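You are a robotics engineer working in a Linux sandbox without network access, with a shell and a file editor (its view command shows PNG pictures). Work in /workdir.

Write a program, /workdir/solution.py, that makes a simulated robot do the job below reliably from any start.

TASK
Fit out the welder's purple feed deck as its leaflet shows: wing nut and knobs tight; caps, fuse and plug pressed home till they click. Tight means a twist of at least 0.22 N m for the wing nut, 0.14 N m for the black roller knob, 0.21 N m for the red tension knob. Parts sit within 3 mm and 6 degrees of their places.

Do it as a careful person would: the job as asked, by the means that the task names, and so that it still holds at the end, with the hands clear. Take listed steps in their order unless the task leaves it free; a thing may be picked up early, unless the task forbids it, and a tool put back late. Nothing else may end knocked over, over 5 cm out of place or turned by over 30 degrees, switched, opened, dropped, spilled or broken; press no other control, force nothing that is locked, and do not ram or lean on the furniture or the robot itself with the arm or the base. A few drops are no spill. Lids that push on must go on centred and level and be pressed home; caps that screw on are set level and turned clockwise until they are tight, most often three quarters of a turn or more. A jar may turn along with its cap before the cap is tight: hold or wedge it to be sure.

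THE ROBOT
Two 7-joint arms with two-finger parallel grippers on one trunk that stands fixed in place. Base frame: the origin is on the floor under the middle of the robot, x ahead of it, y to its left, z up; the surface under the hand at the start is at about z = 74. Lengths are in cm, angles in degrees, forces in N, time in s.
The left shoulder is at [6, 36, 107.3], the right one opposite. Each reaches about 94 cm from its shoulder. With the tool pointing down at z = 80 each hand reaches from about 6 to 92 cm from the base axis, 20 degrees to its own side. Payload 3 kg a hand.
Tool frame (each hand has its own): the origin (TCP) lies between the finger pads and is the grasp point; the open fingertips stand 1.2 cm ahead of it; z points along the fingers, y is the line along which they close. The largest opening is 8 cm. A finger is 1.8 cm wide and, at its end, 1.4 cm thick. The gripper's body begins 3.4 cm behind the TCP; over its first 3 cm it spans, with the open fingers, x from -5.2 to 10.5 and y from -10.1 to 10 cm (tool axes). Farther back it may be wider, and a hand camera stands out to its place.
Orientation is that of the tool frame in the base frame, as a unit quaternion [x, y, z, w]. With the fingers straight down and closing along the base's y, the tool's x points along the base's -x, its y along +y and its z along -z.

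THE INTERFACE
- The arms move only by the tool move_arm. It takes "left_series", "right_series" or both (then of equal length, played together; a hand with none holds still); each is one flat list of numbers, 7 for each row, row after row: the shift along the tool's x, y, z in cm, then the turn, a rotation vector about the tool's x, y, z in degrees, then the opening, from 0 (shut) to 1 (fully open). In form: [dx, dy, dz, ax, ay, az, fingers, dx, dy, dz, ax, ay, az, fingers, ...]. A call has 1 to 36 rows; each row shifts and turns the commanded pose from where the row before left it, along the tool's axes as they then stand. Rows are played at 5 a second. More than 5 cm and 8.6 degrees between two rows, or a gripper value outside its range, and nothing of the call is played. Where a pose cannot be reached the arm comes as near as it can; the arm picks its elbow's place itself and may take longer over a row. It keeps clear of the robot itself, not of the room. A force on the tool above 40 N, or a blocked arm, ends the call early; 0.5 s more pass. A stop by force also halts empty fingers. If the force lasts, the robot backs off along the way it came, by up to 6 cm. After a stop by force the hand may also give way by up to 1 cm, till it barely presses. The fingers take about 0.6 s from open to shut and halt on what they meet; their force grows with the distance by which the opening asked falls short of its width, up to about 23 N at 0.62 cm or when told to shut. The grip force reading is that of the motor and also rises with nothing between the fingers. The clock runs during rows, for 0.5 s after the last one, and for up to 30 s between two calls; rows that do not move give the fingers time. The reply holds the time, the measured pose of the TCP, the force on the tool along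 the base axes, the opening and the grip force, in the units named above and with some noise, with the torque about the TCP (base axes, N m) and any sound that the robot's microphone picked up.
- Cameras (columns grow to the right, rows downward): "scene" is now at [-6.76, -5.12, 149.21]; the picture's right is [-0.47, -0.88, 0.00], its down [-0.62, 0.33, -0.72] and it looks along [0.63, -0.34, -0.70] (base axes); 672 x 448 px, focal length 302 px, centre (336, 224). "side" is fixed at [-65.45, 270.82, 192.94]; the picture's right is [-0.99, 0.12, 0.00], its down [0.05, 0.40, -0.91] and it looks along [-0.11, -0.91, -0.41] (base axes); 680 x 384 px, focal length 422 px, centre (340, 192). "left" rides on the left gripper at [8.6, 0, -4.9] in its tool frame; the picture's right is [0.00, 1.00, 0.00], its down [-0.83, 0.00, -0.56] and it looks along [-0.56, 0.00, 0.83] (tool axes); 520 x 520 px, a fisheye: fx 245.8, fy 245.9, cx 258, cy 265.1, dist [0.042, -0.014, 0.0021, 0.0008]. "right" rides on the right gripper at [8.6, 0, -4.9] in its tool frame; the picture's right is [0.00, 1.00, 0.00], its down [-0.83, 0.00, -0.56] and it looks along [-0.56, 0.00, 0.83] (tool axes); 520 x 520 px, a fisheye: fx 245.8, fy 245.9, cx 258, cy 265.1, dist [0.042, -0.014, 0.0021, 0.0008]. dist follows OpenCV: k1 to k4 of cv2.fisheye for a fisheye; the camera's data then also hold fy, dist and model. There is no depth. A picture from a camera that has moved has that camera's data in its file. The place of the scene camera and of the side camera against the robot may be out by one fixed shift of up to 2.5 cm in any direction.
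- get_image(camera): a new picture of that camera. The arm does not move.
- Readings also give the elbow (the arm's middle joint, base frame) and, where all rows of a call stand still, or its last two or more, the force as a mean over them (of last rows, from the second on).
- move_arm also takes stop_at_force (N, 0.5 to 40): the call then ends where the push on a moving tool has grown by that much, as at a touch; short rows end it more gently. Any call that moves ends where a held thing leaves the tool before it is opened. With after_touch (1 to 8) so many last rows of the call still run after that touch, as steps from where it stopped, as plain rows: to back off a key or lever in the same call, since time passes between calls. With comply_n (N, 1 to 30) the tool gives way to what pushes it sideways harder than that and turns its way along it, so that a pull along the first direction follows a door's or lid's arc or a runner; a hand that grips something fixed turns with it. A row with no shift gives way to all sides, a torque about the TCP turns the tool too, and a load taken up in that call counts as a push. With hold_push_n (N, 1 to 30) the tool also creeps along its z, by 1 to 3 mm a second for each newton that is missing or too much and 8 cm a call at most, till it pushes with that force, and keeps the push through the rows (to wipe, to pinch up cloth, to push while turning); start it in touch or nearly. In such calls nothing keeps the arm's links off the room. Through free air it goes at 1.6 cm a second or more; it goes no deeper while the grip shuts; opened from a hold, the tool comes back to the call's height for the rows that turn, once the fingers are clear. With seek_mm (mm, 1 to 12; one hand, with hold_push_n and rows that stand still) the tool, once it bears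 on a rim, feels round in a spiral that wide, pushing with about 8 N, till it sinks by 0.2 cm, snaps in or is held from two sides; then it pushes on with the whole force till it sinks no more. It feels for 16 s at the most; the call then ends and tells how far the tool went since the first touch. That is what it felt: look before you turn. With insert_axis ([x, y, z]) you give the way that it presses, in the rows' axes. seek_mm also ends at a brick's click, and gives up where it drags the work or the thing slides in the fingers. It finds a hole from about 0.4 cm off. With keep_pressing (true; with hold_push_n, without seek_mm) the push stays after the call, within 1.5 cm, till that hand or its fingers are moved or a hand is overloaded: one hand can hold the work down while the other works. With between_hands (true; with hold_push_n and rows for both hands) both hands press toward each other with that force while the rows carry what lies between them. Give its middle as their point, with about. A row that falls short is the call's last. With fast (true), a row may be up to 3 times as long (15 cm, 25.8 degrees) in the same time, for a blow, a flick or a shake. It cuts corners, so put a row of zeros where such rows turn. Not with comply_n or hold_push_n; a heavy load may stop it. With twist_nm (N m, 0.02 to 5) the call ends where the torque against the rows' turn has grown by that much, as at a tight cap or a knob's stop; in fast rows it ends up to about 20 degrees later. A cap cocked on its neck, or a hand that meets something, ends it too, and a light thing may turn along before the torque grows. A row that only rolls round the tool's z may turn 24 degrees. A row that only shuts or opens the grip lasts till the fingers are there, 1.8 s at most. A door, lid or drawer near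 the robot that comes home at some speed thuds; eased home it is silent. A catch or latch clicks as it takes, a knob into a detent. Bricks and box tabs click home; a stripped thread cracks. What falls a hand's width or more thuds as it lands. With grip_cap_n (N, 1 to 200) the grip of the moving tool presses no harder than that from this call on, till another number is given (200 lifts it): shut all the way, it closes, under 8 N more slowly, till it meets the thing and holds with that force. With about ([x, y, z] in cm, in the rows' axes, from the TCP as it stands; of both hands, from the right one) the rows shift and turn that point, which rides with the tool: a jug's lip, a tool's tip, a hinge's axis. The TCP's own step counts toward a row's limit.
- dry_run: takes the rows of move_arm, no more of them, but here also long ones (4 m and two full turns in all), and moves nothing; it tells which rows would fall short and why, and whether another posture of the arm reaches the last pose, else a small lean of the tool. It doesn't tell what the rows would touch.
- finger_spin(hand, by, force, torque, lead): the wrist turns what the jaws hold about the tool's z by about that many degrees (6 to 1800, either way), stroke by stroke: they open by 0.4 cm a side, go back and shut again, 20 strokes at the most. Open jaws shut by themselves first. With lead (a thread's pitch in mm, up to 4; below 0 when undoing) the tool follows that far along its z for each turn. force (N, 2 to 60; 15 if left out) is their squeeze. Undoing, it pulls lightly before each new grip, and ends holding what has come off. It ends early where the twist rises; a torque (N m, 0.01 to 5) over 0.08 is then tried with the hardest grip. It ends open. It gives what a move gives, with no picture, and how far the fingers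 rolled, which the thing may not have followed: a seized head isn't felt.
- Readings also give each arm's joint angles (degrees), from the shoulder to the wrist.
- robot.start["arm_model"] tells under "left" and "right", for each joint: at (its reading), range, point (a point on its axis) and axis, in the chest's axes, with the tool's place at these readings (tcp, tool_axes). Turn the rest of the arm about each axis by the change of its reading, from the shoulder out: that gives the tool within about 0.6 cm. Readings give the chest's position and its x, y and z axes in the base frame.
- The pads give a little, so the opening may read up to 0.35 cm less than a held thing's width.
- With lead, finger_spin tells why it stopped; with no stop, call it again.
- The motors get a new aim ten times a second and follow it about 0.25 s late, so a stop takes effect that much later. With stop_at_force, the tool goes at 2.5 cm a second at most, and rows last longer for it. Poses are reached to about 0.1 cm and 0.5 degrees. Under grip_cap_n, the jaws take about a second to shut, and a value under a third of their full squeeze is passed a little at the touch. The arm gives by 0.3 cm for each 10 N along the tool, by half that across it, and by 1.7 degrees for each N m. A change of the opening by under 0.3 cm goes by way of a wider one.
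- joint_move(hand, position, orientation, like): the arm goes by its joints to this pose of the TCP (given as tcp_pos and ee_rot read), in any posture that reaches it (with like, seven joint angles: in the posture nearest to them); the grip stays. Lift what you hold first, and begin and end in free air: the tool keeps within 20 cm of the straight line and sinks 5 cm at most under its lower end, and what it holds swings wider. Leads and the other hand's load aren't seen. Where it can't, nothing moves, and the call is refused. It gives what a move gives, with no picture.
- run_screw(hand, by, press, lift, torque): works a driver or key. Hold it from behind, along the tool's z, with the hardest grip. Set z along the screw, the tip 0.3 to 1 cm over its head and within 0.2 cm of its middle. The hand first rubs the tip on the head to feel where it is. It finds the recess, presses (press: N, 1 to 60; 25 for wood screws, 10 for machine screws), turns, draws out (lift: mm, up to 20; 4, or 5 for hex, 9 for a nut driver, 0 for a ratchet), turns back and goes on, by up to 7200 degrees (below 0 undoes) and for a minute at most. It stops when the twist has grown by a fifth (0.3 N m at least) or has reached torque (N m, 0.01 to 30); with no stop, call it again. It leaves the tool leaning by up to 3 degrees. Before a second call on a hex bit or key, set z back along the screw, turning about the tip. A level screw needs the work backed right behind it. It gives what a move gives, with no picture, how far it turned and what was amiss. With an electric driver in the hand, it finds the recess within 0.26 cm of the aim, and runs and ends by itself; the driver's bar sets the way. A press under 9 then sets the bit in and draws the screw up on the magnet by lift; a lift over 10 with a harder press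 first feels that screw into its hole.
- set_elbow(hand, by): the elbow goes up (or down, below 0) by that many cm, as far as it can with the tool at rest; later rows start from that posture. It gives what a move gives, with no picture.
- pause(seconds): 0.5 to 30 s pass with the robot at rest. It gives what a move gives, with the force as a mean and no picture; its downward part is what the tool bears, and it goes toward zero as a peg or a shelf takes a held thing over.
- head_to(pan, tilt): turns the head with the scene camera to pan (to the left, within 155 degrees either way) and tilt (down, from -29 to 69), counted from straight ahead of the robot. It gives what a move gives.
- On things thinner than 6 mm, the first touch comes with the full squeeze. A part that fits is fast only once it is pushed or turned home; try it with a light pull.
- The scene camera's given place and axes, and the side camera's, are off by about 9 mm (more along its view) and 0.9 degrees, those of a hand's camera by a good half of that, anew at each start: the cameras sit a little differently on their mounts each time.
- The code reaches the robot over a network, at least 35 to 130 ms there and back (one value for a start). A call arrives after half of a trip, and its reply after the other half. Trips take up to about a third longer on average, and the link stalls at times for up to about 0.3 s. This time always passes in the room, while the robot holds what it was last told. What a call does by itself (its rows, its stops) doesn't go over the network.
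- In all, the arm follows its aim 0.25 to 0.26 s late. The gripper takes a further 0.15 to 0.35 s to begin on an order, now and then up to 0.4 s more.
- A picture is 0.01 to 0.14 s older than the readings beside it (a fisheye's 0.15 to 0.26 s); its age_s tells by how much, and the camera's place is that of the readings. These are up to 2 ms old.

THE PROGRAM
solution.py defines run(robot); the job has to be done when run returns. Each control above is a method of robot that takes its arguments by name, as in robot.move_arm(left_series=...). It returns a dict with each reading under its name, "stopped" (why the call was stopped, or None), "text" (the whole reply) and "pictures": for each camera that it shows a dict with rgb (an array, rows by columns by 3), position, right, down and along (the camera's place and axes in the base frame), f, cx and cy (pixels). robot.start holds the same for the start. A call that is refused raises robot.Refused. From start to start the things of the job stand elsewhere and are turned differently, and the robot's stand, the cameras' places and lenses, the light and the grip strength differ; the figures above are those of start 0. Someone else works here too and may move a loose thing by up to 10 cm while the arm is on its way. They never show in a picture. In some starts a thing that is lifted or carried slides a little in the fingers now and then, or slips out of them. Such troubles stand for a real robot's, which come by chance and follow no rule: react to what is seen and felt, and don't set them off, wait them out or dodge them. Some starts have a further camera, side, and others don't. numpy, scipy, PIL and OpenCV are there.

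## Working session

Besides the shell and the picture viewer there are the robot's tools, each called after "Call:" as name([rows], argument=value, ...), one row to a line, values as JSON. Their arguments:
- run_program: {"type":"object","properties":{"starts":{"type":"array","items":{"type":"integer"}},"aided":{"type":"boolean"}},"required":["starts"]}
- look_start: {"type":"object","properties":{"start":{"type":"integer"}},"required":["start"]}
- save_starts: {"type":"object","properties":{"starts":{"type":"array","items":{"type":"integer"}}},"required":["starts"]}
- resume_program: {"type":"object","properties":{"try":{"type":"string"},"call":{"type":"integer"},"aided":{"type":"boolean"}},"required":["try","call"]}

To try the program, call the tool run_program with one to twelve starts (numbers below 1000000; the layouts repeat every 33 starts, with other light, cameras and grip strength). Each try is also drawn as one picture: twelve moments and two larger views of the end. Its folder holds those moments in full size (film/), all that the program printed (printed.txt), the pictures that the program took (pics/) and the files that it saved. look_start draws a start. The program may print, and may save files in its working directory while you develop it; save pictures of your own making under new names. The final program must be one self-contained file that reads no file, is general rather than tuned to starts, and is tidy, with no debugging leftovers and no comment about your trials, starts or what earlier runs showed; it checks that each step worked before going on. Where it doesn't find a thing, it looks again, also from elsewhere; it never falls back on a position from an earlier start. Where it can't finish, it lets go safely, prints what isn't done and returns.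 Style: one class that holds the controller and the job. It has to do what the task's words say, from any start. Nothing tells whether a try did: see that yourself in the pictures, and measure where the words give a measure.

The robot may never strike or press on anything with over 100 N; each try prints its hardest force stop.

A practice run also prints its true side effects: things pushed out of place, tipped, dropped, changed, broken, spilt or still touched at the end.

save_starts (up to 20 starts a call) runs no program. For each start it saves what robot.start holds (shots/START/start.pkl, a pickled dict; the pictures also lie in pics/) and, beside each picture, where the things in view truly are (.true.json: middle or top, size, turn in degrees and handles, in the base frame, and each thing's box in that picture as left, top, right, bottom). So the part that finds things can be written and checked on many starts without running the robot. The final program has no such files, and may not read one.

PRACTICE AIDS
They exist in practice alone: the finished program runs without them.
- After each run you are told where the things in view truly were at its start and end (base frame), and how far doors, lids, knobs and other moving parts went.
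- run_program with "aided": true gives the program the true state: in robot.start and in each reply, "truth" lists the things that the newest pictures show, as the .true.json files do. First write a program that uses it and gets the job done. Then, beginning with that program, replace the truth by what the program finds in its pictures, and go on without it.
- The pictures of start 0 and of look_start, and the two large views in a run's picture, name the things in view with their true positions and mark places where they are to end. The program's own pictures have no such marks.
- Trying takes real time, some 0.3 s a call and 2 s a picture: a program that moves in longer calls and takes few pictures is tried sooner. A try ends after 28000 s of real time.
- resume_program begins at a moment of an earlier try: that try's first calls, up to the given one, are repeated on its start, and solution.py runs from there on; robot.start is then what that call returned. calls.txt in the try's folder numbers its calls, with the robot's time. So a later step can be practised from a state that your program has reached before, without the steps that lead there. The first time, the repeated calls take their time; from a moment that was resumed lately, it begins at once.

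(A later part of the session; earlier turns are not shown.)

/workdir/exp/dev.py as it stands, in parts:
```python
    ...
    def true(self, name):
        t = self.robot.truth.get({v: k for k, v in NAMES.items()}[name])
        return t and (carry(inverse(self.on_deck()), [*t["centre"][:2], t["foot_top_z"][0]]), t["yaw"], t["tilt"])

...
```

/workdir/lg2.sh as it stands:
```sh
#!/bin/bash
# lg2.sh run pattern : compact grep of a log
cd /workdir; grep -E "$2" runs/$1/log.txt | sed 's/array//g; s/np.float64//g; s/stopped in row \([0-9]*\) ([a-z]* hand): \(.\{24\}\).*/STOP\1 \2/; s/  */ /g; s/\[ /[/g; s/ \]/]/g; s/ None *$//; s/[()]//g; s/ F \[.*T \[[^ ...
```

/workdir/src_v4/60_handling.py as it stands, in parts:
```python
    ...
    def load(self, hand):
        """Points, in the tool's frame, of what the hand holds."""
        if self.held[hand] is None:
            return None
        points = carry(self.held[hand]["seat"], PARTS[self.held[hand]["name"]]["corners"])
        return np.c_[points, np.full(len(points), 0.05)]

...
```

```bash
cd /workdir; ./keep.sh '040*'; W=200 ./lg2.sh 040_start119 'pressure arm|TROUBLE|DRAG|SEARCH' | head -30; cat src/20_robot.py
```

```text
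[71] 112.4 FOUND pressure arm 0.75 [-0. , 0.1 , -0.02], 0
[228] 366.1 TROUBLE the wing nut slipped out of the fingers
[234] 371.9 SEARCH wing nut [-14.73 13.12 1.02] 19 0.79 0, [-0.05, 0.08, 0.02], 0 [-15.03, 12.92, 0.02], -36.0, 0
[509] 799.6 TAKE pressure arm right lean 20 yaw 6.60 opening 2.00 turns False
[513] 806.2 refit pressure arm [24.65 -21.6 0.02] moved 0.12 yaw 96.30 share 0.01 miss [8.09, -2.43, -0.02], 0
[513] 806.2 TROUBLE the pressure arm is not where it was
[513] 806.2 CHECKPOINT lost pressure arm513
[520] 815.5 SEARCH pressure arm [25.19 -21.55 1.02] 19 0.83 0, [-0.02, 0.05, -0.02], 0 [33.29, -23.96, 0.02], 95.0, 0
[532] 836.2 SEARCH pressure arm [33.3 -24.02 1.34] 13 0.81 0, [-0.04, 0.03, -0.02], 0 [33.29, -23.96, 0.02], 95.0, 0
[532] 836.2 TROUBLE no hand gets round the pressure arm
[532] 836.2 CHECKPOINT lost pressure arm532
[541] 878.8 SEARCH pressure arm [33.31 -24.01 1.02] 19 0.82 0, [-0.03, 0.03, -0.02], 0 [33.29, -23.96, 0.02], 95.0, 0
[541] 878.8 TROUBLE no hand gets round the pressure arm
[541] 878.8 CHECKPOINT lost pressure arm541
[549] 919.9 SEARCH pressure arm [33.31 -24.01 1.02] 19 0.82 0, [-0.06, 0.02, -0.02], 0 [33.29, -23.96, 0.02], 95.0, 0
[549] 919.9 TROUBLE no hand gets round the pressure arm
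[549] 919.9 CHECKPOINT lost pressure arm549
[557] 959.3 SEARCH pressure arm [33.33 -24. 1.02] 19 0.81 0, [-0.03, 0.04, -0.03], 0 [33.29, -23.96, 0.02], 95.0, 0
[557] 959.3 TROUBLE no hand gets round the pressure arm
[557] 959.3 CHECKPOINT lost pressure arm557
[565] 997.0 SEARCH pressure arm [33.31 -24.02 1.02] 19 0.79 0, [-0.04, 0.04, -0.02], 0 [33.29, -23.96, 0.02], 95.0, 0
[565] 997.0 TROUBLE no hand gets round the pressure arm
[565] 997.0 CHECKPOINT lost pressure arm565
[573] 1035.1 SEARCH pressure arm [33.32 -24.01 1.02] 19 0.78 0, [-0.03, 0.06, -0.02], 0 [33.29, -23.96, 0.02], 95.0, 0
[573] 1035.1 TROUBLE no hand gets round the pressure arm
[573] 1035.1 CHECKPOINT lost pressure arm573
[581] 1074.3 SEARCH pressure arm [33.31 -24.03 1.02] 19 0.81 0, [-0.04, 0.03, -0.02], 0 [33.29, -23.96, 0.02], 95.0, 0
[581] 1074.3 TROUBLE no hand gets round the pressure arm


# ---- The robot's body, as points that each keep a distance from other things. ----

HANDS = ("right", "left")
SIDE = {"left": 1.0, "right": -1.0}
OTHER = {"left": "right", "right": "left"}
PARKING = {"left": [(35, 42, 108), (42, 36, 108)], "right": [(35, -37, 112), (40, -30, 112)]}
FINGERS_DOWN = np.diag([-1.0, 1.0, -1.0, 1.0])
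FULL_OPENING = 8.0
FINGERTIP = 1.2
CAMERA = np.array([8.6, 0.0, -4.9])
HOVER = 4.0
LIFT = 3.0
WITHDRAWAL = 4.2
REACH = 81.0
STROKE = 180
ARM_MARGIN = 2.5
ASTRAY = "it did not go as planned"
EASY_JOINTS = np.array([[-130, -95, -110, 30, -105, 10, -360], [130, 95, 110, 160, 105, 175, 360]])

# Ever wider choices of grasp: the step of yaw round a round part, the leans, the shifts aside, the skews and the rolls.
GRASP_RANGES = ((15, range(-50, 31, 10), (0, 0.5, -0.5), (0,), (0,)),
                (7.5, range(-55, 36, 5), (0, 0.4, -0.4, 0.7, -0.7), range(-40, 41, 10), (0,)),
                (15, range(-45, 31, 15), (0, 0.5, -0.5), range(-40, 41, 20), (-30, -22, -15, 15, 22, 30)))

# The leans and rolls with which the fingertips may push a part, the slightest first.
SLANTS = sorted(itertools.product((0, 15, -15, 30, -30, -36, -42), (0, 12, -12, 24, -24)), key=lambda slant: np.hypot(*slant))


def tool_pose(position, yaw=0.0, lean=0.0):
    """Tool looking along the yaw, fingers down; a lean swings the fingertips forward."""
    return shift(*position) @ turn(z=yaw) @ turn(y=-lean) @ FINGERS_DOWN


def facing(point, seen_at, yaw=0.0, lean=0.0):
    """Tool pose in which the point has the tool coordinates seen_at."""
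    return tool_pose(point, yaw, lean) @ shift(*-np.asarray(seen_at, float))


def split_turn(pose):
    """A tool's orientation as a tip about a level axis after a yaw."""
    down = -pose[:3, 2]
    axis = np.cross(UP, down)
    tip = unit(axis) * np.degrees(np.arctan2(np.linalg.norm(axis), down[2]))
    return tip, yaw_of(turn(*-tip) @ pose @ FINGERS_DOWN)


def grid(xs, ys, zs, keep):
    return np.array([[x, y, z, keep] for x in xs for y in ys for z in zs], float)


def finger_points():
    """One finger; y counts outward from the face of its pad."""
    rings = []
    for z in np.r_[1.2, 0.8, 0.35, -0.1, -0.5, -1.05, -1.6, -2.2, -2.8]:
        slant = np.clip((-0.5 - z) / 1.7, 0, 1)
        ring = grid(np.linspace(-1, 1, 5) * (0.9 + 0.15 * slant),
                    np.linspace(0.9 * slant, 1.4 + 1.2 * slant, 4), [z], 0.05 + 0.1 * slant)
        rim = np.ones((5, 4), bool)
        rim[1:-1, 1:-1] = z == 1.2
        rings.append(ring[rim.ravel()])
    return np.vstack(rings)


FINGER = finger_points()
PALM = np.vstack([
    grid([-1.9, -0.65, 0.65, 1.9], np.linspace(-9.4, 9.4, 19), [-3.6], 0.25),
    grid([-1.9, 1.9], np.linspace(-9.7, 9.7, 13), [-4.8, -6.5, -9.0], 0.5),
    grid([-5.3], np.linspace(-2.2, 2.2, 5), [-4.85, -6.0, -7.2], 0.15),
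    grid([-3.6], [-2.0, 0.0, 2.0], [-4.2], 0.35),
    grid([9.6], [-1.3, 0.0, 1.3], [-5.0], 0.12),
    grid([7.3], [-1.2, 0.0, 1.2], [-5.5], 0.4),
    grid([10.4], [-1.2, 0.0, 1.2], [-6.5], 0.3),
    grid([5.0, 8.8], [0.0], [-7.7], 1.4),
    grid([0.0], [0.0], [-12.5, -16.0, -20.0, -23.5], 5.4),
    grid([0.0], [-7.5, 7.5], [-12.0], 3.0)])

# Balls round the links: the joint that moves it last, the joint it lies at, its offset with the arm
# stretched upright (forward, toward the other arm, up), and its radius.
ARM_BALLS = (
    (1, 1, (0, 0, 12), 7.5), (2, 2, (0, 0, -10), 7.5), (2, 2, (2, 0, -2), 7.5),
    (2, 3, (0, 6, 0), 8.0), (3, 3, (0, -6, 0), 8.0), (3, 3, (-8, 0, 9), 7.6), (4, 4, (0, 0, -22), 6.8),
    (4, 4, (0, 6, -14), 5.5), (4, 4, (0, 8, -7), 5.2), (4, 4, (0, 8, 0), 6.0), (5, 5, (0, 0, 0), 6.6))

HAND_BALLS = np.vstack([grid([0.0], [-7.0, 0.0, 7.0], [-6.0, -18.0], 7.0), [[9.0, 0.0, -6.0, 4.0], [0.0, 0.0, 0.0, 8.0]]])

GRIPPER_SOLIDS = [solid(rectangle(4.6, 21.0), -10.0, -3.2, drawn="")]
FINGER_SOLIDS = [solid(rectangle(1.9, 1.55, y=0.68), -0.55, 1.25, drawn=""),
                 solid([[-0.5, 0.4], [-0.5, 1.5], [-2.2, 2.75], [-3.4, 2.75], [-3.4, 0.7], [-2.1, 0.7]],
                       -1.1, 1.1, frame=turn(y=-90), drawn="")]


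def placed(pose, points):
    return np.c_[carry(pose, points[:, :3]), points[:, 3]]


def hand_points(opening):
    finger = FINGER + [0, opening / 2, 0, 0]
    return np.vstack([finger, finger * [1, -1, 1, 1], PALM])


def read_chain(model, chest, side):
    """An arm's joints with all readings at zero, in the base frame."""
    chain = {"axes": unit(np.array(model["axis"]) @ chest[:3, :3].T), "points": carry(chest, model["point"]),
             "range": np.array(model["range"], float), "tool": chest @ shift(*model["tcp"])}
    chain["tool"][:3, :3] = Rotation.from_matrix(chest[:3, :3] @ np.array(model["tool_axes"]).T).as_matrix()
    _, chain["points"], chain["axes"], chain["tool"] = forward(chain, -np.array(model["at"]))
    chain["links"] = np.array([ball[0] for ball in ARM_BALLS])
    chain["balls"] = np.array([[*(chain["points"][at] + np.multiply(offset, [1, -side, 1])), 1.0]
                               for _, at, offset, _ in ARM_BALLS])
    return chain


def forward(chain, joints):
    """The links' displacements, the joints' points and axes, and the tool's pose."""
    steps = np.tile(np.eye(4), (7, 1, 1))
    steps[:, :3, :3] = Rotation.from_rotvec(chain["axes"] * np.radians(joints)[:, None]).as_matrix()
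    steps[:, :3, 3] = chain["points"] - np.einsum("nij,nj->ni", steps[:, :3, :3], chain["points"])
    for index in range(1, 7):
        steps[index] = steps[index - 1] @ steps[index]
    points = np.einsum("nij,nj->ni", steps[:, :3, :3], chain["points"]) + steps[:, :3, 3]
    return steps, points, np.einsum("nij,nj->ni", steps[:, :3, :3], chain["axes"]), steps[6] @ chain["tool"]


def wrist_reach(chain, pose):
    """Where the wrist lies from the shoulder when the tool has this pose."""
    return pose[:3, 3] - 20 * pose[:3, 2] - chain["points"][0]


def too_far(chain, pose):
    return np.linalg.norm(wrist_reach(chain, pose)) > REACH


def bearing_of(chain, pose):
    reach = wrist_reach(chain, pose)
    return np.degrees(np.arctan2(reach[1], reach[0]))


def arm_points(chain, joints):
    centres = np.einsum("nij,nj->ni", forward(chain, joints)[0][chain["links"]], chain["balls"])
    return np.c_[centres[:, :3], [ball[3] for ball in ARM_BALLS]]


def strain(joints):
    """By how many degrees a posture lies outside those in which the arm follows its rows without swinging its elbow."""
    return max(0.0, (EASY_JOINTS[0] - joints).max(), (joints - EASY_JOINTS[1]).max())


def solve_joints(chain, joints, goal, swivel=None, rounds=8):
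    """Joint angles for a tool pose, by the least change or with the elbow swung left by swivel; or None."""
    joints = np.array(joints, float)
    for _ in range(rounds):
        _, points, axes, tool = forward(chain, joints)
        error = np.r_[(goal[:3, 3] - tool[:3, 3]) / 50, cv2.Rodrigues(goal[:3, :3] @ tool[:3, :3].T)[0].ravel()]
        jacobian = np.vstack([np.cross(axes, tool[:3, 3] - points).T / 50, axes.T])
        if swivel is not None:
            line, upper = points[4] - points[0], points[3] - points[0]
            share = upper @ line / (line @ line)
            left = unit(np.cross(UP, line))
            elbow_rate = np.cross(axes, points[3] - points) @ left * (np.arange(7) < 3)
            wrist_rate = np.cross(axes, points[4] - points) @ left * (np.arange(7) < 4)
            wanted = np.linalg.norm(upper - share * line) * np.sin(np.radians(swivel))
            error = np.r_[error, (wanted - upper @ left) / 400]
            jacobian = np.vstack([jacobian, (elbow_rate - share * wrist_rate) / 400])
        if np.abs(error).max() < 5e-4:
            low, high = chain["range"].T
            return joints if ((joints > low + 4) & (joints < high - 4)).all() and joints[3] > 30 else None
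        step = np.degrees(jacobian.T @ np.linalg.solve(jacobian @ jacobian.T + 1e-5 * np.eye(len(error)), error))
        joints += step * min(1.0, 25 / np.abs(step).max())
        joints[3] = max(joints[3], 28.0)
    return None


def way_poses(start, goal, laps=0, step=4.0, angle=7.5):
    """Poses from start (left out) to goal; laps adds whole turns to the change of yaw."""
    (tip_a, yaw_a), (tip_b, yaw_b) = split_turn(start), split_turn(goal)
    swing = wrap(yaw_b - yaw_a) + 360 * laps
    count = int(max(gap(start, goal)[0] / step, (abs(swing) + np.linalg.norm(tip_b - tip_a)) / angle)) + 1
    return [shift(*(start[:3, 3] + share * (goal[:3, 3] - start[:3, 3]))) @ turn(*(tip_a + share * (tip_b - tip_a)))
            @ turn(z=yaw_a + share * swing) @ FINGERS_DOWN for share in np.arange(1, count + 1) / count]
```

```bash
cd /workdir; cat src/60_handling.py
```

```text
    # ---- Choosing how to hold a part ----

    def load(self, hand):
        """Points, in the tool's frame, of what the hand holds."""
        if self.held[hand] is None:
            return None
        points = carry(self.held[hand]["seat"], PARTS[self.held[hand]["name"]]["corners"])
        return np.c_[points, np.full(len(points), 0.05)]

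    def in_reach(self, hand, pose):
        return next(self.postures(hand, pose), None) is not None

    def grasp_options(self, name, ranges):
        """Ways to take the part where it stands, the plainest first. With a skew or roll the fingers turn it as they shut."""
        spec, pose = PARTS[name], self.things[name]["pose"]
        step, leans, asides, skews, rolls = ranges
        floor, options = self.things[name]["low"][2] + 0.08, {}
        for (rank, hold), spin in itertools.product(enumerate(spec["grips"]), np.arange(0, 360, spec["period"] or step)):
            frame = pose @ turn(z=spin) @ hold["frame"]
            slope = np.degrees(np.arcsin(np.clip(frame[2, 1], -1, 1)))
            if abs(slope) > 25 or name == "spool" and frame[2, 0] < 0.85:
                continue
            middle, deep = frame[:3, 3], frame[2, 3] - 0.7
            levelled = turn_at(middle, *slope * unit(np.cross(UP, frame[:3, 1]))) @ pose
            for tips, flip, lean, aside, skew, roll in itertools.product(
                    {deep, max(deep, floor)}, (-90, 90), leans, asides, skews if hold["length"] else (0,), rolls):
                yaw, (slant, askew, aslope) = yaw_of(frame @ turn(z=90)) + flip, np.radians(np.abs([lean, skew, roll]))
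                height = tips + FINGERTIP * np.cos(slant) + 0.9 * np.sin(slant) - middle[2]
                within = tool_pose((aside, 0, height), 0, lean)
                tool = shift(*middle) @ turn(z=yaw + skew) @ turn(x=roll) @ within
                span = hold["width"] * np.cos(askew) + hold["length"] * np.sin(askew) + 2.0 * np.sin(aslope + np.radians(abs(slope)))
                raised = bool(roll) * max(0.0, floor - tips + (span / 2 + 1.7) * np.sin(aslope))
                if roll and tips + raised + hold["width"] / 2 * np.sin(aslope) > self.things[name]["high"][2] - 0.55:
                    continue
                options.setdefault((*np.round(tool[:3].ravel(), 2), rank), {
                    "name": name, "tool": shift(z=raised) @ tool,
                    "seat": inverse(shift(*middle) @ turn(z=yaw) @ within) @ levelled, "width": hold["width"], "span": span,
                    "away": UP, "lean": lean, "turns": bool(skew or roll or abs(slope) > 5), "plain": not (lean or aside or skew or roll or rank),
                    "cost": abs(lean) + 3 * (lean > 0) + 14 * abs(aside) + 2 * abs(skew) + 3 * abs(roll) + 2 * abs(slope) + abs(wrap(yaw)) / 30
                    + 25 * min(rank, 3) * (spec["period"] != 90) + 15 * (tips > deep + 0.2) + 40 * (1 - frame[2, 0]) * (name == "spool")})
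        return sorted(options.values(), key=lambda option: option["cost"])

    def core_grasps(self):
        """Ways to pinch the spool where it lies flat: aslant under its upper flange, on the wire short of its middle."""
        pose = self.things["spool"]["pose"]
        frame = pose @ shift(*PARTS["spool"]["middle"]) @ turn(x=180 * (pose[2, 2] < 0))
        options = []
        for lean, yaw in itertools.product((-50, -45), range(0, 360, 10)):
            tool = frame @ turn(z=yaw) @ facing((1.5, 0, 0.3), (0.9, 0, FINGERTIP), 0, lean)
            options.append({"name": "spool", "tool": tool, "seat": inverse(tool) @ pose, "width": 7.8, "span": FULL_OPENING - 0.3,
                            "away": -tool[:3, 2], "lean": lean, "turns": True,
                            "cost": 50 * abs(tool[2, 1]) + abs(lean + 50) + abs(wrap(split_turn(tool)[1])) / 30})
        return options

    def can_take(self, hand, grasp):
        """Whether the hand gets round the part and away with it; notes the opening that it needs."""
        tool, part_itself = grasp["tool"], (grasp["name"],)
        if self.held[hand] or too_far(self.chain[hand], tool) or self.has_failed(tool):
            return False
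        way = [shift(*distance * grasp["away"]) @ tool for distance in (0, 1, 2.5, HOVER)]
        for spare, need in ((1.2, 0.4), (0.6, 0.15)):
            grasp["opening"], grasp["tight"] = min(grasp["span"] + spare, FULL_OPENING), need < 0.4
            if all(self.hand_slack(shift(z=need) @ pose, grasp["opening"], part_itself) >= need and
                   self.hand_slack(pose, grasp["opening"]) >= 0 for pose in way):
                return self.hand_slack(tool, grasp["span"] + 0.3, part_itself if grasp["turns"] else ()) >= 0 \
                    and self.in_reach(hand, tool) and self.in_reach(hand, way[-1])
        return False

    def seatings(self, hand, grasp, need=0.06):
        """Yields ways to bring the held part to its place, the lowest and roomiest first: its pose on the deck,
        the tool's pose, and how far above that the fingers have to let go."""
        spec, screwed = PARTS[grasp["name"]], PARTS[grasp["name"]]["fixing"] == "screw"
        level = grasp["name"] == "spool"
        opening, backs = (FULL_OPENING, (0, WITHDRAWAL / 2, WITHDRAWAL)) if level else (grasp["width"] + 0.5, (0,))
        found = []
        for yaw, over in itertools.product(range(0, 360, 15 if screwed else spec["period"] or 15),
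                                           (np.eye(4), shift(z=spec["height"]) @ turn(y=180))[:1 + spec["two_sided"]]):
            place = spec["seat"] @ turn(z=yaw) @ over
            tool = self.on_deck() @ place @ inverse(grasp["seat"])
            if tool[2, 2] > (0.1 if level else -0.99 if screwed else -0.4) or too_far(self.chain[hand], tool):
                continue
            short, room = spec["travel"] + 0.4, 0.0
            for lower in np.r_[np.arange(spec["travel"] + 0.2, 0.05, -0.25), 0.0]:
                slack = min(self.hand_slack(shift(z=lower) @ tool @ shift(z=-back), opening, (grasp["name"],)) for back in backs)
                if slack < need + 0.2 * level:
                    break
                short, room = lower, slack
            if short <= (0 if screwed else spec["travel"] - 0.5):
                found.append({"place": place, "tool": tool, "short": short, "cost": 4 * short - 3 * min(room, 0.6)
                              + abs(wrap(split_turn(tool)[1] - 10 - screwed * STROKE / 2)) / 60})
        for seating in sorted(found, key=lambda seating: seating["cost"]):
            if self.in_reach(hand, shift(z=seating["short"]) @ seating["tool"]):
                yield seating

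    def righting(self, grasp):
        """The tool's pose over the origin that sets the held part down as upright as the table allows,
        and the tilt that is left."""
        spec, points = PARTS[grasp["name"]], hand_points(grasp["width"] + 0.7)
        best = None, 180.0
        for lean in sorted(grasp["lean"] + np.arange(-120, 121, 2.5), key=abs):
            tool = tool_pose((0, 0, 0), 0, lean)
            pose = tool @ grasp["seat"]
            if abs(lean) < 65 and off_upright(spec, pose) < best[1] - 1:
                tool = shift(*-pose[:2, 3], -carry(pose, spec["corners"])[:, 2].min()) @ tool
                if (carry(tool, points[:, :3])[:, 2] > points[:, 3] - 0.01).all():
                    best = tool, off_upright(spec, pose)
        return best

    def direct_grasp(self, name):
        """The best grasp from which the part goes straight onto the deck; None if there is none."""
        spec, best, tried = PARTS[name], None, {}
        for grasp, hand in itertools.product(self.grasp_options(name, GRASP_RANGES[0]), HANDS):
            cost = grasp["cost"] + 40 * (hand == "left") * (name != "spool")
            key = hand, *np.round(grasp["seat"][:3, 0 if spec["period"] else 2:], 1).ravel()
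            if best and cost > best["cost"] or len(tried) > (15 if best else 70) or tried.get(key, True) is None \
                    or spec["fixing"] == "screw" and not grasp["plain"] or not self.can_take(hand, grasp):
                continue
            if key not in tried:
                tried[key] = next((seating["short"] for seating in self.seatings(hand, grasp)), None)
            if tried[key] is not None:
                cost += 8 * grasp["tight"] + 10 * min(tried[key], 1.0) + tried[key]
                if best is None or cost < best["cost"]:
                    best = dict(grasp, hand=hand, cost=cost)
        return best

    def any_grasp(self, name):
        """A grasp that gets the part away from where it is, and rights it as far as may be; or None."""
        tilt = off_upright(PARTS[name], self.things[name]["pose"])
        for ranges in GRASP_RANGES:
            options = self.core_grasps() if name == "spool" and tilt > 45 else self.grasp_options(name, ranges)
            if tilt > 10:
                options.sort(key=lambda grasp: grasp["cost"] + 3 * self.righting(grasp)[1])
            for grasp, hand in itertools.product(options, HANDS):
                if self.can_take(hand, grasp):
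                    return dict(grasp, hand=hand)
        return None
```

```bash
cd /workdir; cat exp/dev.py | head -120; grep -n "above 40\|40 N" runs/040_start118/replies.txt | cut -c1-260 | head
```

```text
    def note(self, *words, view=None, hand=None, level=0):
        if level: return
        import pickle
        if not hasattr(self, "logfile"):
            self.logfile = open("log.txt", "w"); self.shots = []
            np.set_printoptions(precision=2, suppress=True, linewidth=200)
        if view is not None:
            held = self.held[hand] and dict(self.held[hand])
            self.shots.append(dict(hand=hand, tool=view["tool"], nominal=shift(*-self.offset[hand])@view["nominal"], opening=self.width(hand), time=self.state["time"], held=held,
                                   things={n: t["pose"] for n, t in self.things.items()}, truth=getattr(self.robot, "truth", None) and dict(self.robot.truth)))
            words = ("picture", len(self.shots) - 1, hand, view["tool"][:3, 3], "yaw", split_turn(view["tool"])[1], "tip", np.linalg.norm(split_turn(view["tool"])[0]))
            pickle.dump(dict(shots=self.shots, mount=self.mount, offset=self.offset, balance=self.balance, things={n: t["pose"] for n, t in self.things.items()}), open("log.pkl", "wb"))
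        self.logfile.write(f"[{getattr(self.robot, 'count', 0)}] {self.state['time']:.1f} " + " ".join(f"{w:.2f}" if isinstance(w, (float, np.floating)) else str(w) for w in words) + "\n"); self.logfile.flush()

    def checkpoint(self, tag):
        import pickle
        keep = {k: v for k, v in self.__dict__.items() if k not in ("robot", "state", "logfile", "shots")}
        pickle.dump((self.robot.count, keep, self.state, self.robot.truth), open(f"ck_{tag}.pkl".replace(" ", "_"), "wb"))
        self.note("CHECKPOINT", tag)

    @classmethod
    def resumed(cls, robot, path):
        import pickle
        self = cls.__new__(cls)
        self.robot = Spy(robot)
        self.robot.count, keep, self.state, self.robot.truth = pickle.load(open(path, "rb"))
        self.last_seen = {}; self.laid = {}; self.mounted = []; self.spurned = []; self.heard = []; self.bumps = 0
        self.__dict__.update(keep)
        for t in self.things.values():
            for p in t["solids"]: p["middle"] = p["corners"].mean(0); p["size"] = np.linalg.norm(p["corners"] - p["middle"], axis=1).max() + .2
        return self

    def tell(self, hand, *words):
        s = self.state
        self.note(*words, "| at", (inverse(self.on_deck()) @ self.pose(hand))[:3, 3], "yaw", split_turn(self.pose(hand))[1], "F", self.force(hand), "T", np.array(s[hand + "_ft_torque"]), "w", float(self.width(hand)),
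                  float(s[hand + "_finger_force"]), s.get("stopped"), s.get("sound", ""))

    def true(self, name):
        t = self.robot.truth.get({v: k for k, v in NAMES.items()}[name])
        return t and (carry(inverse(self.on_deck()), [*t["centre"][:2], t["foot_top_z"][0]]), t["yaw"], t["tilt"])

    def true_miss(self, name, pose):
        t = self.robot.truth.get({v: k for k, v in NAMES.items()}[name])
        return t and (np.array(t["centre"]) - carry(pose, PARTS[name]["middle"]), t["tilt"])


NAMES={'brake washer':'brake washer','blue wire spool':'spool','spool washer':'spool washer','spool collar':'collar','drive roller':'drive roller','inlet guide':'inlet guide','outlet guide':'outlet guide','pressure arm':'pressure arm','idler bearing':'idler bearing','wing nut':'wing nut','black roller knob':'black knob','yellow bearing cap':'yellow cap','green pivot cap':'green cap','red tension knob':'red knob','orange fuse':'fuse','polarity plug':'plug'}


def true_pose(t):
    n=NAMES[t['name']]; p=shift(*t['centre'][:2],t['foot_top_z'][0])@turn(z=t['yaw'])
    if n=='spool' and t['tilt']>45: p=shift(*t['centre'])@turn(y=-90)@shift(z=-2.2)
    if n=='pressure arm': p=p@shift(y=.55)
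    return p


class Spy:
    def __init__(self, robot):
        self.inner, self.count, self.truth, self.Refused, self.start = robot, 0, {}, robot.Refused, robot.start
        self.keep(robot.start); self.file = open("replies.txt", "w")

    def keep(self, reply):
        for t in reply.get("truth") or []:
            self.truth[t["name"]] = t

    def __getattr__(self, name):
        def call(**arguments):
            self.count += 1
            reply = getattr(self.inner, name)(**arguments)
            self.keep(reply)
            extra = [l for l in reply["text"].split("\n") if not l.startswith(("left_", "right_", "chest", "head", "time"))]
            hand = arguments.get("hand") or ("left" if "left_series" in arguments else "right")
            extra = [f"J{np.round(reply.get(hand + '_joint angles', [])).astype(int).tolist()}"] + [l for l in extra if "allow a turn" not in l]
            self.file.write(f"[{self.count}] {name} { {k: (len(v) // 7 if 'series' in k else v) for k, v in arguments.items() if k not in ('like', 'orientation', 'position')} } {' '.join(extra)[:400] if name != 'get_image' else ''}\n"); self.file.flush()
            return reply
        return call
221:[221] move_arm {'right_series': 3} J[24, 54, 15, 83, -17, 44, 45] stops so far: 1, the hardest at 40 N stopped in row 1 (right hand): the force on the tool passed its limit at 40 N (the readings are from after the stop); the commanded pose is now the measu
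222:[222] move_arm {'right_series': 3} J[24, 54, 15, 83, -17, 44, 45] stops so far: 1, the hardest at 40 N
223:[223] move_arm {'right_series': 3, 'stop_at_force': 10} J[23, 52, 15, 84, -17, 46, 44] stops so far: 1, the hardest at 40 N
224:[224] move_arm {'right_series': 3, 'stop_at_force': 10} J[23, 50, 16, 85, -16, 47, 44] stops so far: 1, the hardest at 40 N
225:[225] move_arm {'right_series': 3, 'stop_at_force': 10} J[23, 48, 16, 85, -16, 49, 44] stops so far: 1, the hardest at 40 N
226:[226] move_arm {'right_series': 16} J[-2, -51, 0, 155, 0, 76, -2] stops so far: 1, the hardest at 40 N
227:[227] move_arm {'left_series': 14} J[12, 36, 16, 91, -12, 54, 33] stops so far: 1, the hardest at 40 N
228:[228] move_arm {'left_series': 1} J[12, 36, 16, 92, -12, 54, 33] stops so far: 1, the hardest at 40 N
230:[230] move_arm {'left_series': 14} J[-5, 46, 17, 86, 23, 65, 57] stops so far: 1, the hardest at 40 N
231:[231] move_arm {'left_series': 1} J[-5, 46, 18, 86, 23, 65, 57] stops so far: 1, the hardest at 40 N
```

```bash
cd /workdir; W=190 ./lg2.sh 040_start118 '.' | sed -n '/TAKE brake/,/DONE spool washer/p' | grep -v "sight\|hold " | head -70
```

```text
[74] 125.5 TAKE brake washer right lean -10 yaw -165.03 opening 5.20 turns False
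[81] 172.5 picture 21 right [62.98 13.43 80.74] yaw -164.99 tip 10.42
[81] 172.5 refit brake washer [-6.55 29.49 1.3] moved 0.04 yaw -0.03 share 0.81 miss [-0.04, -0.02, -0.], 0
[93] 186.7 shut [0.03 0. -0.05] | at [-7.04 29.38 2.67] yaw -164.65 w 3.74 44.20
[95] 187.5 picture 22 right [62.74 13.41 76.67] yaw -164.65 tip 10.18
[97] 194.4 DROP | at [-3.31 19.52 18.19] yaw 111.19 w 0.00 34.00 STOP18 the held thing left the 
[98] 196.2 TROUBLE the brake washer slipped out of the fingers
[98] 196.2 CHECKPOINT lost brake washer98
[101] 200.8 picture 23 right [71.17 3.35 91.25] yaw 0.23 tip 0.23
[105] 205.1 picture 24 right [60.94 3.32 90.87] yaw 0.12 tip 35.89
[105] 205.1 SEARCH brake washer [-3.16 19.24 1.6] 19 0.89 0, [-0.05, -0.05, 0.], 0 [-12.67, 13.47, -0.], 71.0, 0
[108] 208.5 picture 25 right [64.64 -2.66 82.73] yaw 0.35 tip 11.93
[111] 211.2 picture 26 right [58.29 -2.39 85.37] yaw -0.00 tip 24.13
[115] 218.1 picture 27 right [57.77 -1.36 85.42] yaw 60.00 tip 24.06
[115] 218.1 SEARCH brake washer [-12.62 13.52 0.2] 13 0.91 0, [-0.02, -0.02, 0.], 0 [-12.67, 13.47, -0.], 71.0, 0
[115] 218.1 TAKE brake washer right lean 0 yaw -0.03 opening 5.20 turns False
[119] 230.3 picture 28 right [57.13 -2.5 79.16] yaw -0.11 tip 0.26
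[119] 230.3 refit brake washer [-12.66 13.48 -0.] moved 0.01 yaw -0.03 share 0.81 miss [-0.02, -0.01, 0.], 0
[127] 241.8 shut [0.02 -0. 0.04] | at [-12.63 13.5 1.32] yaw -0.11 w 3.79 43.80
[129] 242.5 picture 29 right [57.14 -2.47 75.32] yaw -0.11 tip 0.23
[131] 248.6 seating 2.80 14.97
[133] 249.4 picture 30 right [70.39 -7.53 88.96] yaw 14.93 tip 0.16
[133] 249.4 deck seen off [-0.02 -0.01] 0.05 0.91
[143] 258.2 over  [0.04 -0.02 6.65] | at [0.58 8.19 13.77] yaw 14.93 w 3.77 44.10
[144] 265.0 down False height 2.73 of 6.35 | at [0.53 8.24 9.85] yaw 15.17 w 3.77 44.00
[148] 269.1 picture 31 right [70.22 -7.75 87.69] yaw 15.17 tip 0.16
[148] 269.1 DONE brake washer -0.00 0.71 [-0.07, -0.03, -0.], 0
[148] 269.1 CHECKPOINT brake washer
[148] 269.1 TAKE spool left lean 0 yaw -89.84 opening 5.60 turns False
[155] 284.9 picture 32 left [69.32 9.65 86.87] yaw -90.00 tip 0.16
[155] 284.9 refit spool [1.77 25.48 5.55] moved 0.02 yaw -0.02 share 0.79 miss [-0.05, -0. , -0.05], 90
[163] 295.2 shut [0.02 -0. 0.02] | at [-0.45 25.52 9.34] yaw -90.08 w 4.44 44.50
[165] 296.0 picture 33 left [69.33 9.55 83.34] yaw -90.08 tip 0.16
[170] 307.9 seating 3.90 -0.03
[172] 308.6 picture 34 left [70.32 -3.98 91.25] yaw 0.48 tip 89.68
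[172] 308.6 deck seen off [-0.05 -0.08] 0.01 0.85
[182] 318.7 over  [0.02 0.08 6.27] | at [0.58 11.98 14.61] yaw 0.16 w 4.44 43.90
[183] 320.7 down True height 5.91 of 5.95 | at [0.5 11.92 14.22] yaw 0.16 w 4.44 42.90 STOP7 the force on the tool ch
[187] 323.3 picture 35 left [70.31 -3.99 89.8] yaw 0.16 tip 89.92
[187] 323.3 deck seen off [-0.06 -0.06] 0.03 0.88
[192] 328.5 over  [0.02 -0.02 6.31] | at [0.48 11.98 14.63] yaw -0.49 w 4.44 44.30
[193] 333.1 down False height 3.74 of 5.95 | at [0.47 11.96 12.07] yaw -0.49 w 4.44 43.90
[211] 354.2 picture 36 left [70.22 0.15 92.19] yaw -0.49 tip 90.32
[211] 354.2 DONE spool 0.01 0.64 [-0.07, 0.07, -0.], 0
[211] 354.2 CHECKPOINT spool
[211] 354.2 TAKE spool washer right lean 0 yaw -0.03 opening 4.80 turns False
[216] 367.5 picture 37 right [63.69 5.73 80.48] yaw 0.46 tip 0.26
[216] 367.5 refit spool washer [-5.97 21.64 1.3] moved 0.04 yaw -0.03 share 0.80 miss [-0.11, -0.07, 0.01], 0
[221] 375.0 shut [0.04 -0. -0.04] | at [-5.91 21.59 2.56] yaw 0.23 w 3.95 0.10 STOP1 the force on the tool pa
[222] 376.6 TROUBLE the fingers did not close on the spool washer
[225] 380.7 CHECKPOINT lost spool washer225
[229] 388.9 picture 38 left [68.48 5.51 91.47] yaw 0.11 tip 0.26
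[232] 393.2 picture 39 left [70.34 16.58 85.91] yaw 60.13 tip 35.62
[232] 393.2 SEARCH spool washer [-5.95 21.64 2.3] 19 0.81 0, [0.04, -0.02, 0.01], 0 [-5.98, 21.57, 1.3], -90.0, 0
[232] 393.2 TAKE spool washer right lean 0 yaw -0.03 opening 4.80 turns False
[237] 405.7 picture 40 right [63.93 5.29 80.7] yaw -0.23 tip 0.26
[237] 405.7 refit spool washer [-5.95 21.61 1.3] moved 0.08 yaw -0.03 share 0.85 miss [-0.03, -0.04, 0.01], 0
[242] 413.7 shut [0.01 0. -0.03] | at [-5.99 21.58 2.54] yaw -0.23 w 3.45 44.20
[244] 414.5 picture 41 right [63.79 5.61 76.54] yaw -0.23 tip 0.11
[246] 419.5 seating 0.25 14.97
[248] 420.3 picture 42 right [70.27 -8.02 89.09] yaw 14.70 tip 0.11
[248] 420.3 deck seen off [-0.01 -0.01] 0.01 0.88
[258] 429.2 over  [-0.01 -0.05 1.98] | at [0.51 8.15 13.83] yaw 14.70 w 3.45 43.90
[259] 432.7 down False height 0.19 of 1.55 | at [0.44 8.17 12.04] yaw 14.59 w 3.45 43.70
[263] 437.2 picture 43 right [70.19 -7.78 89.97] yaw 14.59 tip 0.36
[263] 437.2 DONE spool washer -0.00 0.87 [-0.07, -0.03, 0.01], 0
```

```bash
cd /workdir; grep -n "passed its limit" runs/040_start*/replies.txt | cut -c1-140; W=190 ./lg2.sh 040_start118 'tool pa' ; W=190 ./lg2.sh 040_start121 '.' | sed -n '/TAKE pressure/,/DONE pressure/p' | grep -v "sight\|picture" | head -50;  W=190 ./lg2.sh 040_start121 '.' | sed -n '/TAKE plug/,/DONE plug/p' | grep -v "sight\|picture" | head -70
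```

```text
runs/040_start118/replies.txt:221:[221] move_arm {'right_series': 3} J[24, 54, 15, 83, -17, 44, 45] stops so far: 1, the hardest at 40 N sto
runs/040_start118/replies.txt:389:[389] move_arm {'left_series': 3} J[54, 61, -35, 59, 33, 68, 112] stops so far: 2, the hardest at 40 N sto
[221] 375.0 shut [0.04 -0. -0.04] | at [-5.91 21.59 2.56] yaw 0.23 w 3.95 0.10 STOP1 the force on the tool pa
[568] 883.1 TAKE pressure arm right lean 15 yaw 64.49 opening 3.35 turns True
[572] 893.3 refit pressure arm [25.79 -30.74 0.03] moved 0.07 yaw -118.41 share 0.83 miss [-0.07, 0.03, -0.02], 0
[577] 901.6 shut [0.04 -0. -0.02] | at [27. -27.93 2.59] yaw 64.57 w 0.00 29.40
[578] 903.3 TROUBLE the fingers did not close on the pressure arm
[581] 907.6 CHECKPOINT lost pressure arm581
[591] 927.1 SEARCH pressure arm [25.23 -30.54 1.03] 19 0.73 0, [0.07, 0.01, -0.02], 0 [25.84, -30.75, 0.03], -124.0, 0
[591] 927.1 TAKE pressure arm right lean 0 yaw 56.14 opening 4.45 turns True
[596] 940.7 refit pressure arm [26.25 -31.07 0.03] moved 0.03 yaw -123.94 share 0.84 miss [0.04, 0.02, -0.02], 0
[599] 947.6 shut [0.01 0. 0.04] | at [25.95 -30.24 2.77] yaw 56.10 w 0.70 42.00
[600] 949.3 TROUBLE the fingers did not close on the pressure arm
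[603] 953.6 CHECKPOINT lost pressure arm603
[613] 973.6 SEARCH pressure arm [25.72 -30.83 1.03] 19 0.77 0, [0.02, -0. , -0.02], 0 [26.44, -31.24, 0.03], -125.0, 0
[613] 973.6 TAKE pressure arm right lean 0 yaw 54.55 opening 2.75 turns True
[618] 986.9 refit pressure arm [26.92 -31.6 0.03] moved 0.06 yaw -125.43 share 0.87 miss [-0.03, 0.04, -0.02], 0
[621] 993.7 shut [-0.04 0. 0.34] | at [26.06 -30.45 2.79] yaw 54.85 w 0.70 41.60
[623] 994.6 hold pressure arm moved [-0.07 -0.01 -0.01] [-0. -0. -0.] share 0.74 true-held [-0.07, 0.12, 0.05], 21
[624] 996.2 SET DOWN pressure arm tilt 0.00
[628] 1005.0 hold pressure arm moved [0.02 -0.01 0.02] [0.07 0.5 -0.] share 0.80 true-held [0.09, 0.04, 0.09], 0
[632] 1012.7 CHECKPOINT lost pressure arm632
[640] 1025.0 SEARCH pressure arm [-21.94 21.5 1.03] 19 0.87 0, [-0.03, -0.04, -0.02], 0 [-21.99, 21.44, 0.03], -180.0, 0
[640] 1025.0 TAKE pressure arm right lean 0 yaw -89.74 opening 2.00 turns False
[650] 1047.4 refit pressure arm [-21.98 20.94 0.03] moved 0.02 yaw -179.88 share 0.82 miss [-0.01, -0.05, -0.02], 0
[655] 1056.0 shut [0.01 0. 0.04] | at [-21.99 22.12 2.41] yaw -90.00 w 0.71 42.10
[657] 1056.8 hold pressure arm moved [-0.01 0.01 0.01] [0. 0. -0.] share 0.72 true-held [0. , -0.04, -0.01], 0
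[661] 1069.9 seating 0.00 -0.14
[663] 1070.7 hold pressure arm moved [-0.03 -0. -0.03] [0.07 -0.59 -0.] share 0.81 true-held [-0.05, 0.04, 0.03], 0
[663] 1070.7 deck seen off [0.03 -0.01] -0.04 0.91
[673] 1079.5 over  [0.02 0.08 2.19] | at [1.68 -7.53 9.77] yaw -0.11 w 0.71 41.80
[674] 1084.3 down True height 0.02 of 1.80 | at [1.65 -7.5 7.6] yaw -0.11 w 0.71 42.00 STOP20 the force on the tool ch
[678] 1088.6 DONE pressure arm 0.06 0.81 [0.03, -0. , 0.], 0
[936] 1495.3 TAKE plug right lean 0 yaw -38.60 opening 2.60 turns False
[941] 1504.3 refit plug [12.7 -10.8 0.03] moved 0.08 yaw 142.58 share 0.79 miss [-0.11, -0.08, 0.03], 0
[948] 1514.5 shut [-0.04 -0. 0.] | at [12.67 -10.81 3.14] yaw -37.20 w 1.33 42.50
[950] 1515.4 hold plug moved [0.04 0.02 0.04] [-0. -0. 0.] share 0.60 true-held [-0.11, 0.06, 0.02], 1
[953] 1523.5 seating 0.00 89.86
[955] 1524.3 hold plug moved [-0. -0.01 -0.12] [0.05 -0.01 0.] share 0.15 true-held [-0.04, -0.05, -0.58], 0
[955] 1524.3 deck seen off [0.01 -0.03] -0.10 0.73
[962] 1530.8 over  [-0.01 -0.02 1.63] | at [-6.41 -10.43 8.98] yaw 89.84 w 1.30 41.70
[963] 1533.0 down True height 1.19 of 1.30 | at [-6.43 -10.45 8.54] yaw 89.84 w 1.30 41.30 STOP7 the force on the tool ch
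[964] 1547.4 SEEK height 1.50 | at [-6.57 -10.49 8.85] yaw 89.68 w 1.30 42.10 STOP5 it sank and bears again,
[968] 1550.2 hold plug moved [-0. -0.02 -0.15] [0.07 -0.02 0.] share 0.25 true-held [0.06, -0.08, -0.65], 2
[968] 1550.2 deck seen off [0.01 -0.01] -0.15 0.73
[980] 1561.9 over 0, 0, 4.5 [0. 0.07 1.94] | at [-6.34 -10.44 9.29] yaw 94.46 w 1.30 42.20
[981] 1563.5 down True height 1.84 of 1.30 | at [-6.4 -10.42 9.19] yaw 94.46 w 1.30 42.10 STOP5 the force on the tool ch
[982] 1567.7 SEEK height 1.80 | at [-6.52 -10.53 9.15] yaw 93.97 w 1.30 42.10 STOP5 it sank and bears again,
[990] 1574.6 over 0, 0, -4.5 [-0.02 -0.02 2.12] | at [-6.41 -10.42 9.47] yaw 85.38 w 1.30 42.30
[991] 1576.5 down True height 1.84 of 1.30 | at [-6.37 -10.41 9.19] yaw 85.38 w 1.30 42.40 STOP6 the force on the tool ch
[992] 1581.0 SEEK height 1.80 | at [-6.52 -10.54 9.15] yaw 86.60 w 1.30 41.40 STOP5 it sank and bears again,
[1002] 1589.5 over 0, 0, 9.0 [-0.05 -0.03 2.08] | at [-6.41 -10.4 9.43] yaw 99.24 w 1.30 42.70
[1003] 1590.8 down True height 1.84 of 1.30 | at [-6.31 -10.4 9.19] yaw 99.24 w 1.30 42.00 STOP3 the force on the tool ch
[1004] 1608.1 SEEK height 1.82 | at [-6.14 -10.51 9.17] yaw 97.87 w 1.30 41.40
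[1012] 1615.2 over 0, 0, -9.0 [0.01 0.02 2.1] | at [-6.4 -10.45 9.45] yaw 80.83 w 1.30 41.70
[1013] 1617.1 down True height 1.83 of 1.30 | at [-6.4 -10.47 9.18] yaw 80.83 w 1.30 41.80 STOP6 the force on the tool ch
[1014] 1634.3 SEEK height 1.85 | at [-6.28 -10.41 9.2] yaw 79.45 w 1.30 42.00
[1015] 1635.2 TROUBLE the plug does not go onto its place
[1016] 1636.6 SET DOWN plug tilt 0.00
[1019] 1640.9 hold plug moved [-0. 0.01 -0.09] [-0.05 -0.08 -0.] share 0.51 true-held [-0.03, -0.01, -0.65], 1
[1023] 1647.7 CHECKPOINT lost plug1023
[1032] 1663.4 SEARCH plug [-22.52 20.8 1.03] 19 0.92 0, [-0.03, -0.04, 0.03], 0 [-22.69, 20.63, 0.03], 1.0, 0
[1032] 1663.4 TAKE plug right lean 0 yaw 1.60 opening 2.60 turns False
[1039] 1678.2 refit plug [-22.61 20.67 0.03] moved 0.05 yaw 1.04 share 0.84 miss [-0.07, -0.04, 0.03], 0
[1042] 1684.9 shut [-0.03 -0. -0.04] | at [-22.66 20.66 3.09] yaw 1.49 w 1.33 41.60
[1044] 1685.7 hold plug moved [0. 0.02 0.03] [-0. -0. 0.] share 0.60 true-held [-0.07, -0.03, 0.03], 0
[1048] 1694.2 seating 0.00 89.86
[1050] 1695.1 hold plug moved [0. -0.02 0.03] [0.09 0.07 -0.] share 0.55 true-held [-0.01, -0.01, 0.04], 0
[1050] 1695.1 deck seen off [-0. -0.05] -0.14 0.69
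[1060] 1704.5 over  [-0.06 -0.04 1.56] | at [-6.36 -10.49 8.87] yaw 89.68 w 1.33 42.40
[1061] 1706.6 down True height 1.18 of 1.30 | at [-6.27 -10.5 8.49] yaw 89.68 w 1.33 42.40 STOP7 the force on the tool ch
[1062] 1712.9 SEEK height 0.75 | at [-6.45 -10.39 8.06] yaw 89.84 w 1.33 42.00 STOP5 it sank and bears again,
[1069] 1725.4 press 0.07 ['heard: snap'] | at [-6.32 -10.47 9.06] yaw 89.84 w 0.01 30.20 STOP18 the force on the tool ch
[1072] 1727.9 DONE plug 0.00 0.78 [-0.01, -0.03, 0.01], 1
```

```bash
cd /workdir; for d in data/0*; do grep -h -B1 "is not where it was" $d/log.txt | grep refit | sed "s/array//g; s/  */ /g; s#^#$(basename $d) #" | cut -c1-170; done | awk '{print}' | sed 's/moved.*share/share/' | head -40; ls -d data/0* | wc -l
```

```text
027_start14 [275] 502.7 refit drive roller [ 14.18 -28.3 0.01] share 0.01 miss (([4.83, 4.3 , 0.01]), 0)
029_start23 [717] 1233.2 refit idler bearing [ 3.97 -11.92 6.4 ] share 0.23 miss (([-2.8 , 4.43, 0.19]), 0)
029_start23 [844] 1470.1 refit idler bearing [ 4.62 -12.74 6.4 ] share 0.28 miss (([-3.45, 5.23, 0.19]), 0)
031_start1 [553] 916.1 refit pressure arm [ 7.14 -23.66 0.01] share 0.02 miss (([-6.58, 1.95, -0.02]), 0)
031_start27 [872] 1406.8 refit pressure arm [ -1.19 -23.31 -0.01] share 0.21 miss (([ 2.04, -6.71, -0.03]), 0)
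031_start32 [564] 982.6 refit inlet guide [ -4.35 -25.88 0.64] share 0.33 miss (([-1.37, 2.14, -0.05]), 90)
032_start10 [298] 513.3 refit black knob [-25.11 -20.17 -0.04] share 0.07 miss (([ 4.77, 7.23, -0. ]), 0)
032_start2 [673] 1087.3 refit green cap [ -5.13 -23.47 0.02] share 0.00 miss (([-0.88, 3.95, -0.04]), 0)
032_start3 [351] 584.9 refit black knob [12.73 -2.32 -0.03] share 0.02 miss (([ 1.66, -4.79, -0. ]), 0)
032_start6 [548] 851.2 refit pressure arm [-17.8 -9.51 0.01] share 0.01 miss (([ 2.94, 6.62, -0.03]), 0)
032_start9 [481] 762.8 refit pressure arm [ 11.09 -27.62 -0.01] share 0.00 miss (([ 8.5 , -1.35, -0.03]), 0)
034_start5 [363] 597.8 refit black knob [-22.2 30.11 -0.01] share 0.02 miss (([-0.29, -6.44, 0. ]), 0)
040_start114 [351] 543.7 refit black knob [ 7.36 -21.82 0. ] share 0.01 miss (([5.24, 5.56, 0. ]), 0)
040_start116 [332] 544.8 refit drive roller [ 13.41 -11.09 0. ] share 0.00 miss (([ 5.63, -3.39, 0.01]), 0)
040_start117 [547] 917.9 refit pressure arm [13.92 -4.02 -0.02] share 0.12 miss (([ 0.01, -4.97, -0.03]), 0)
040_start119 [513] 806.2 refit pressure arm [ 24.65 -21.6 0.02] share 0.01 miss (([ 8.09, -2.43, -0.02]), 0)
56
```

```bash
cd /workdir; ls shots | wc -l; cat > t70.py <<'EOF'
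import glob, json, numpy as np
rng=np.random.default_rng(0)
L={}
for d in glob.glob('shots/*'):
    s=int(d.split('/')[-1].replace('start',''))%33
    for f in glob.glob(d+'/**/*.true.json',recursive=True):
        j=json.load(open(f))
        for t in (j if isinstance(j,list) else j.get('things',j.get('truth',[]))):
            c=t.get('centre') or t.get('middle')
            if c: L.setdefault(s,{})[t['name']]=c
print(len(L))
P={}
for s,l in L.items():
    for n,c in l.items():
        a=rng.uniform(0,6.283,2000); r=rng.uniform(4,9,2000)
        x=c[0]+r*np.cos(a); y=c[1]+r*np.sin(a)
        d=np.minimum(np.hypot(x-6,y+36),np.hypot(x-6,y-36))
        P.setdefault(n,[]).append(((d>88.5).mean(),(d>86).mean(),min(np.hypot(c[0]-6,c[1]+36),np.hypot(c[0]-6,c[1]-36))))
for n,p in P.items():
    p=np.array(p)
    if p[:,2].max()>70: print(f"{n:22s}",len(p),p[:,:2].mean(0).round(3),p[:,2].max().round(1))
EOF
python3 t70.py
```

```text
33
33
blue wire spool        33 [0. 0.] 75.2
spool washer           33 [0. 0.] 70.5
spool collar           33 [0.015 0.035] 86.1
drive roller           33 [0.004 0.011] 82.9
inlet guide            33 [0.017 0.027] 88.6
outlet guide           33 [0.011 0.023] 85.1
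pressure arm           33 [0.023 0.039] 84.6
idler bearing          33 [0.02  0.041] 88.0
wing nut               33 [0.014 0.04 ] 84.8
black roller knob      33 [0.036 0.057] 87.0
yellow bearing cap     33 [0.014 0.022] 88.1
green pivot cap        33 [0.02  0.036] 88.4
red tension knob       33 [0.    0.008] 80.2
orange fuse            33 [0.021 0.044] 84.5
polarity plug          33 [0.033 0.05 ] 88.2
```

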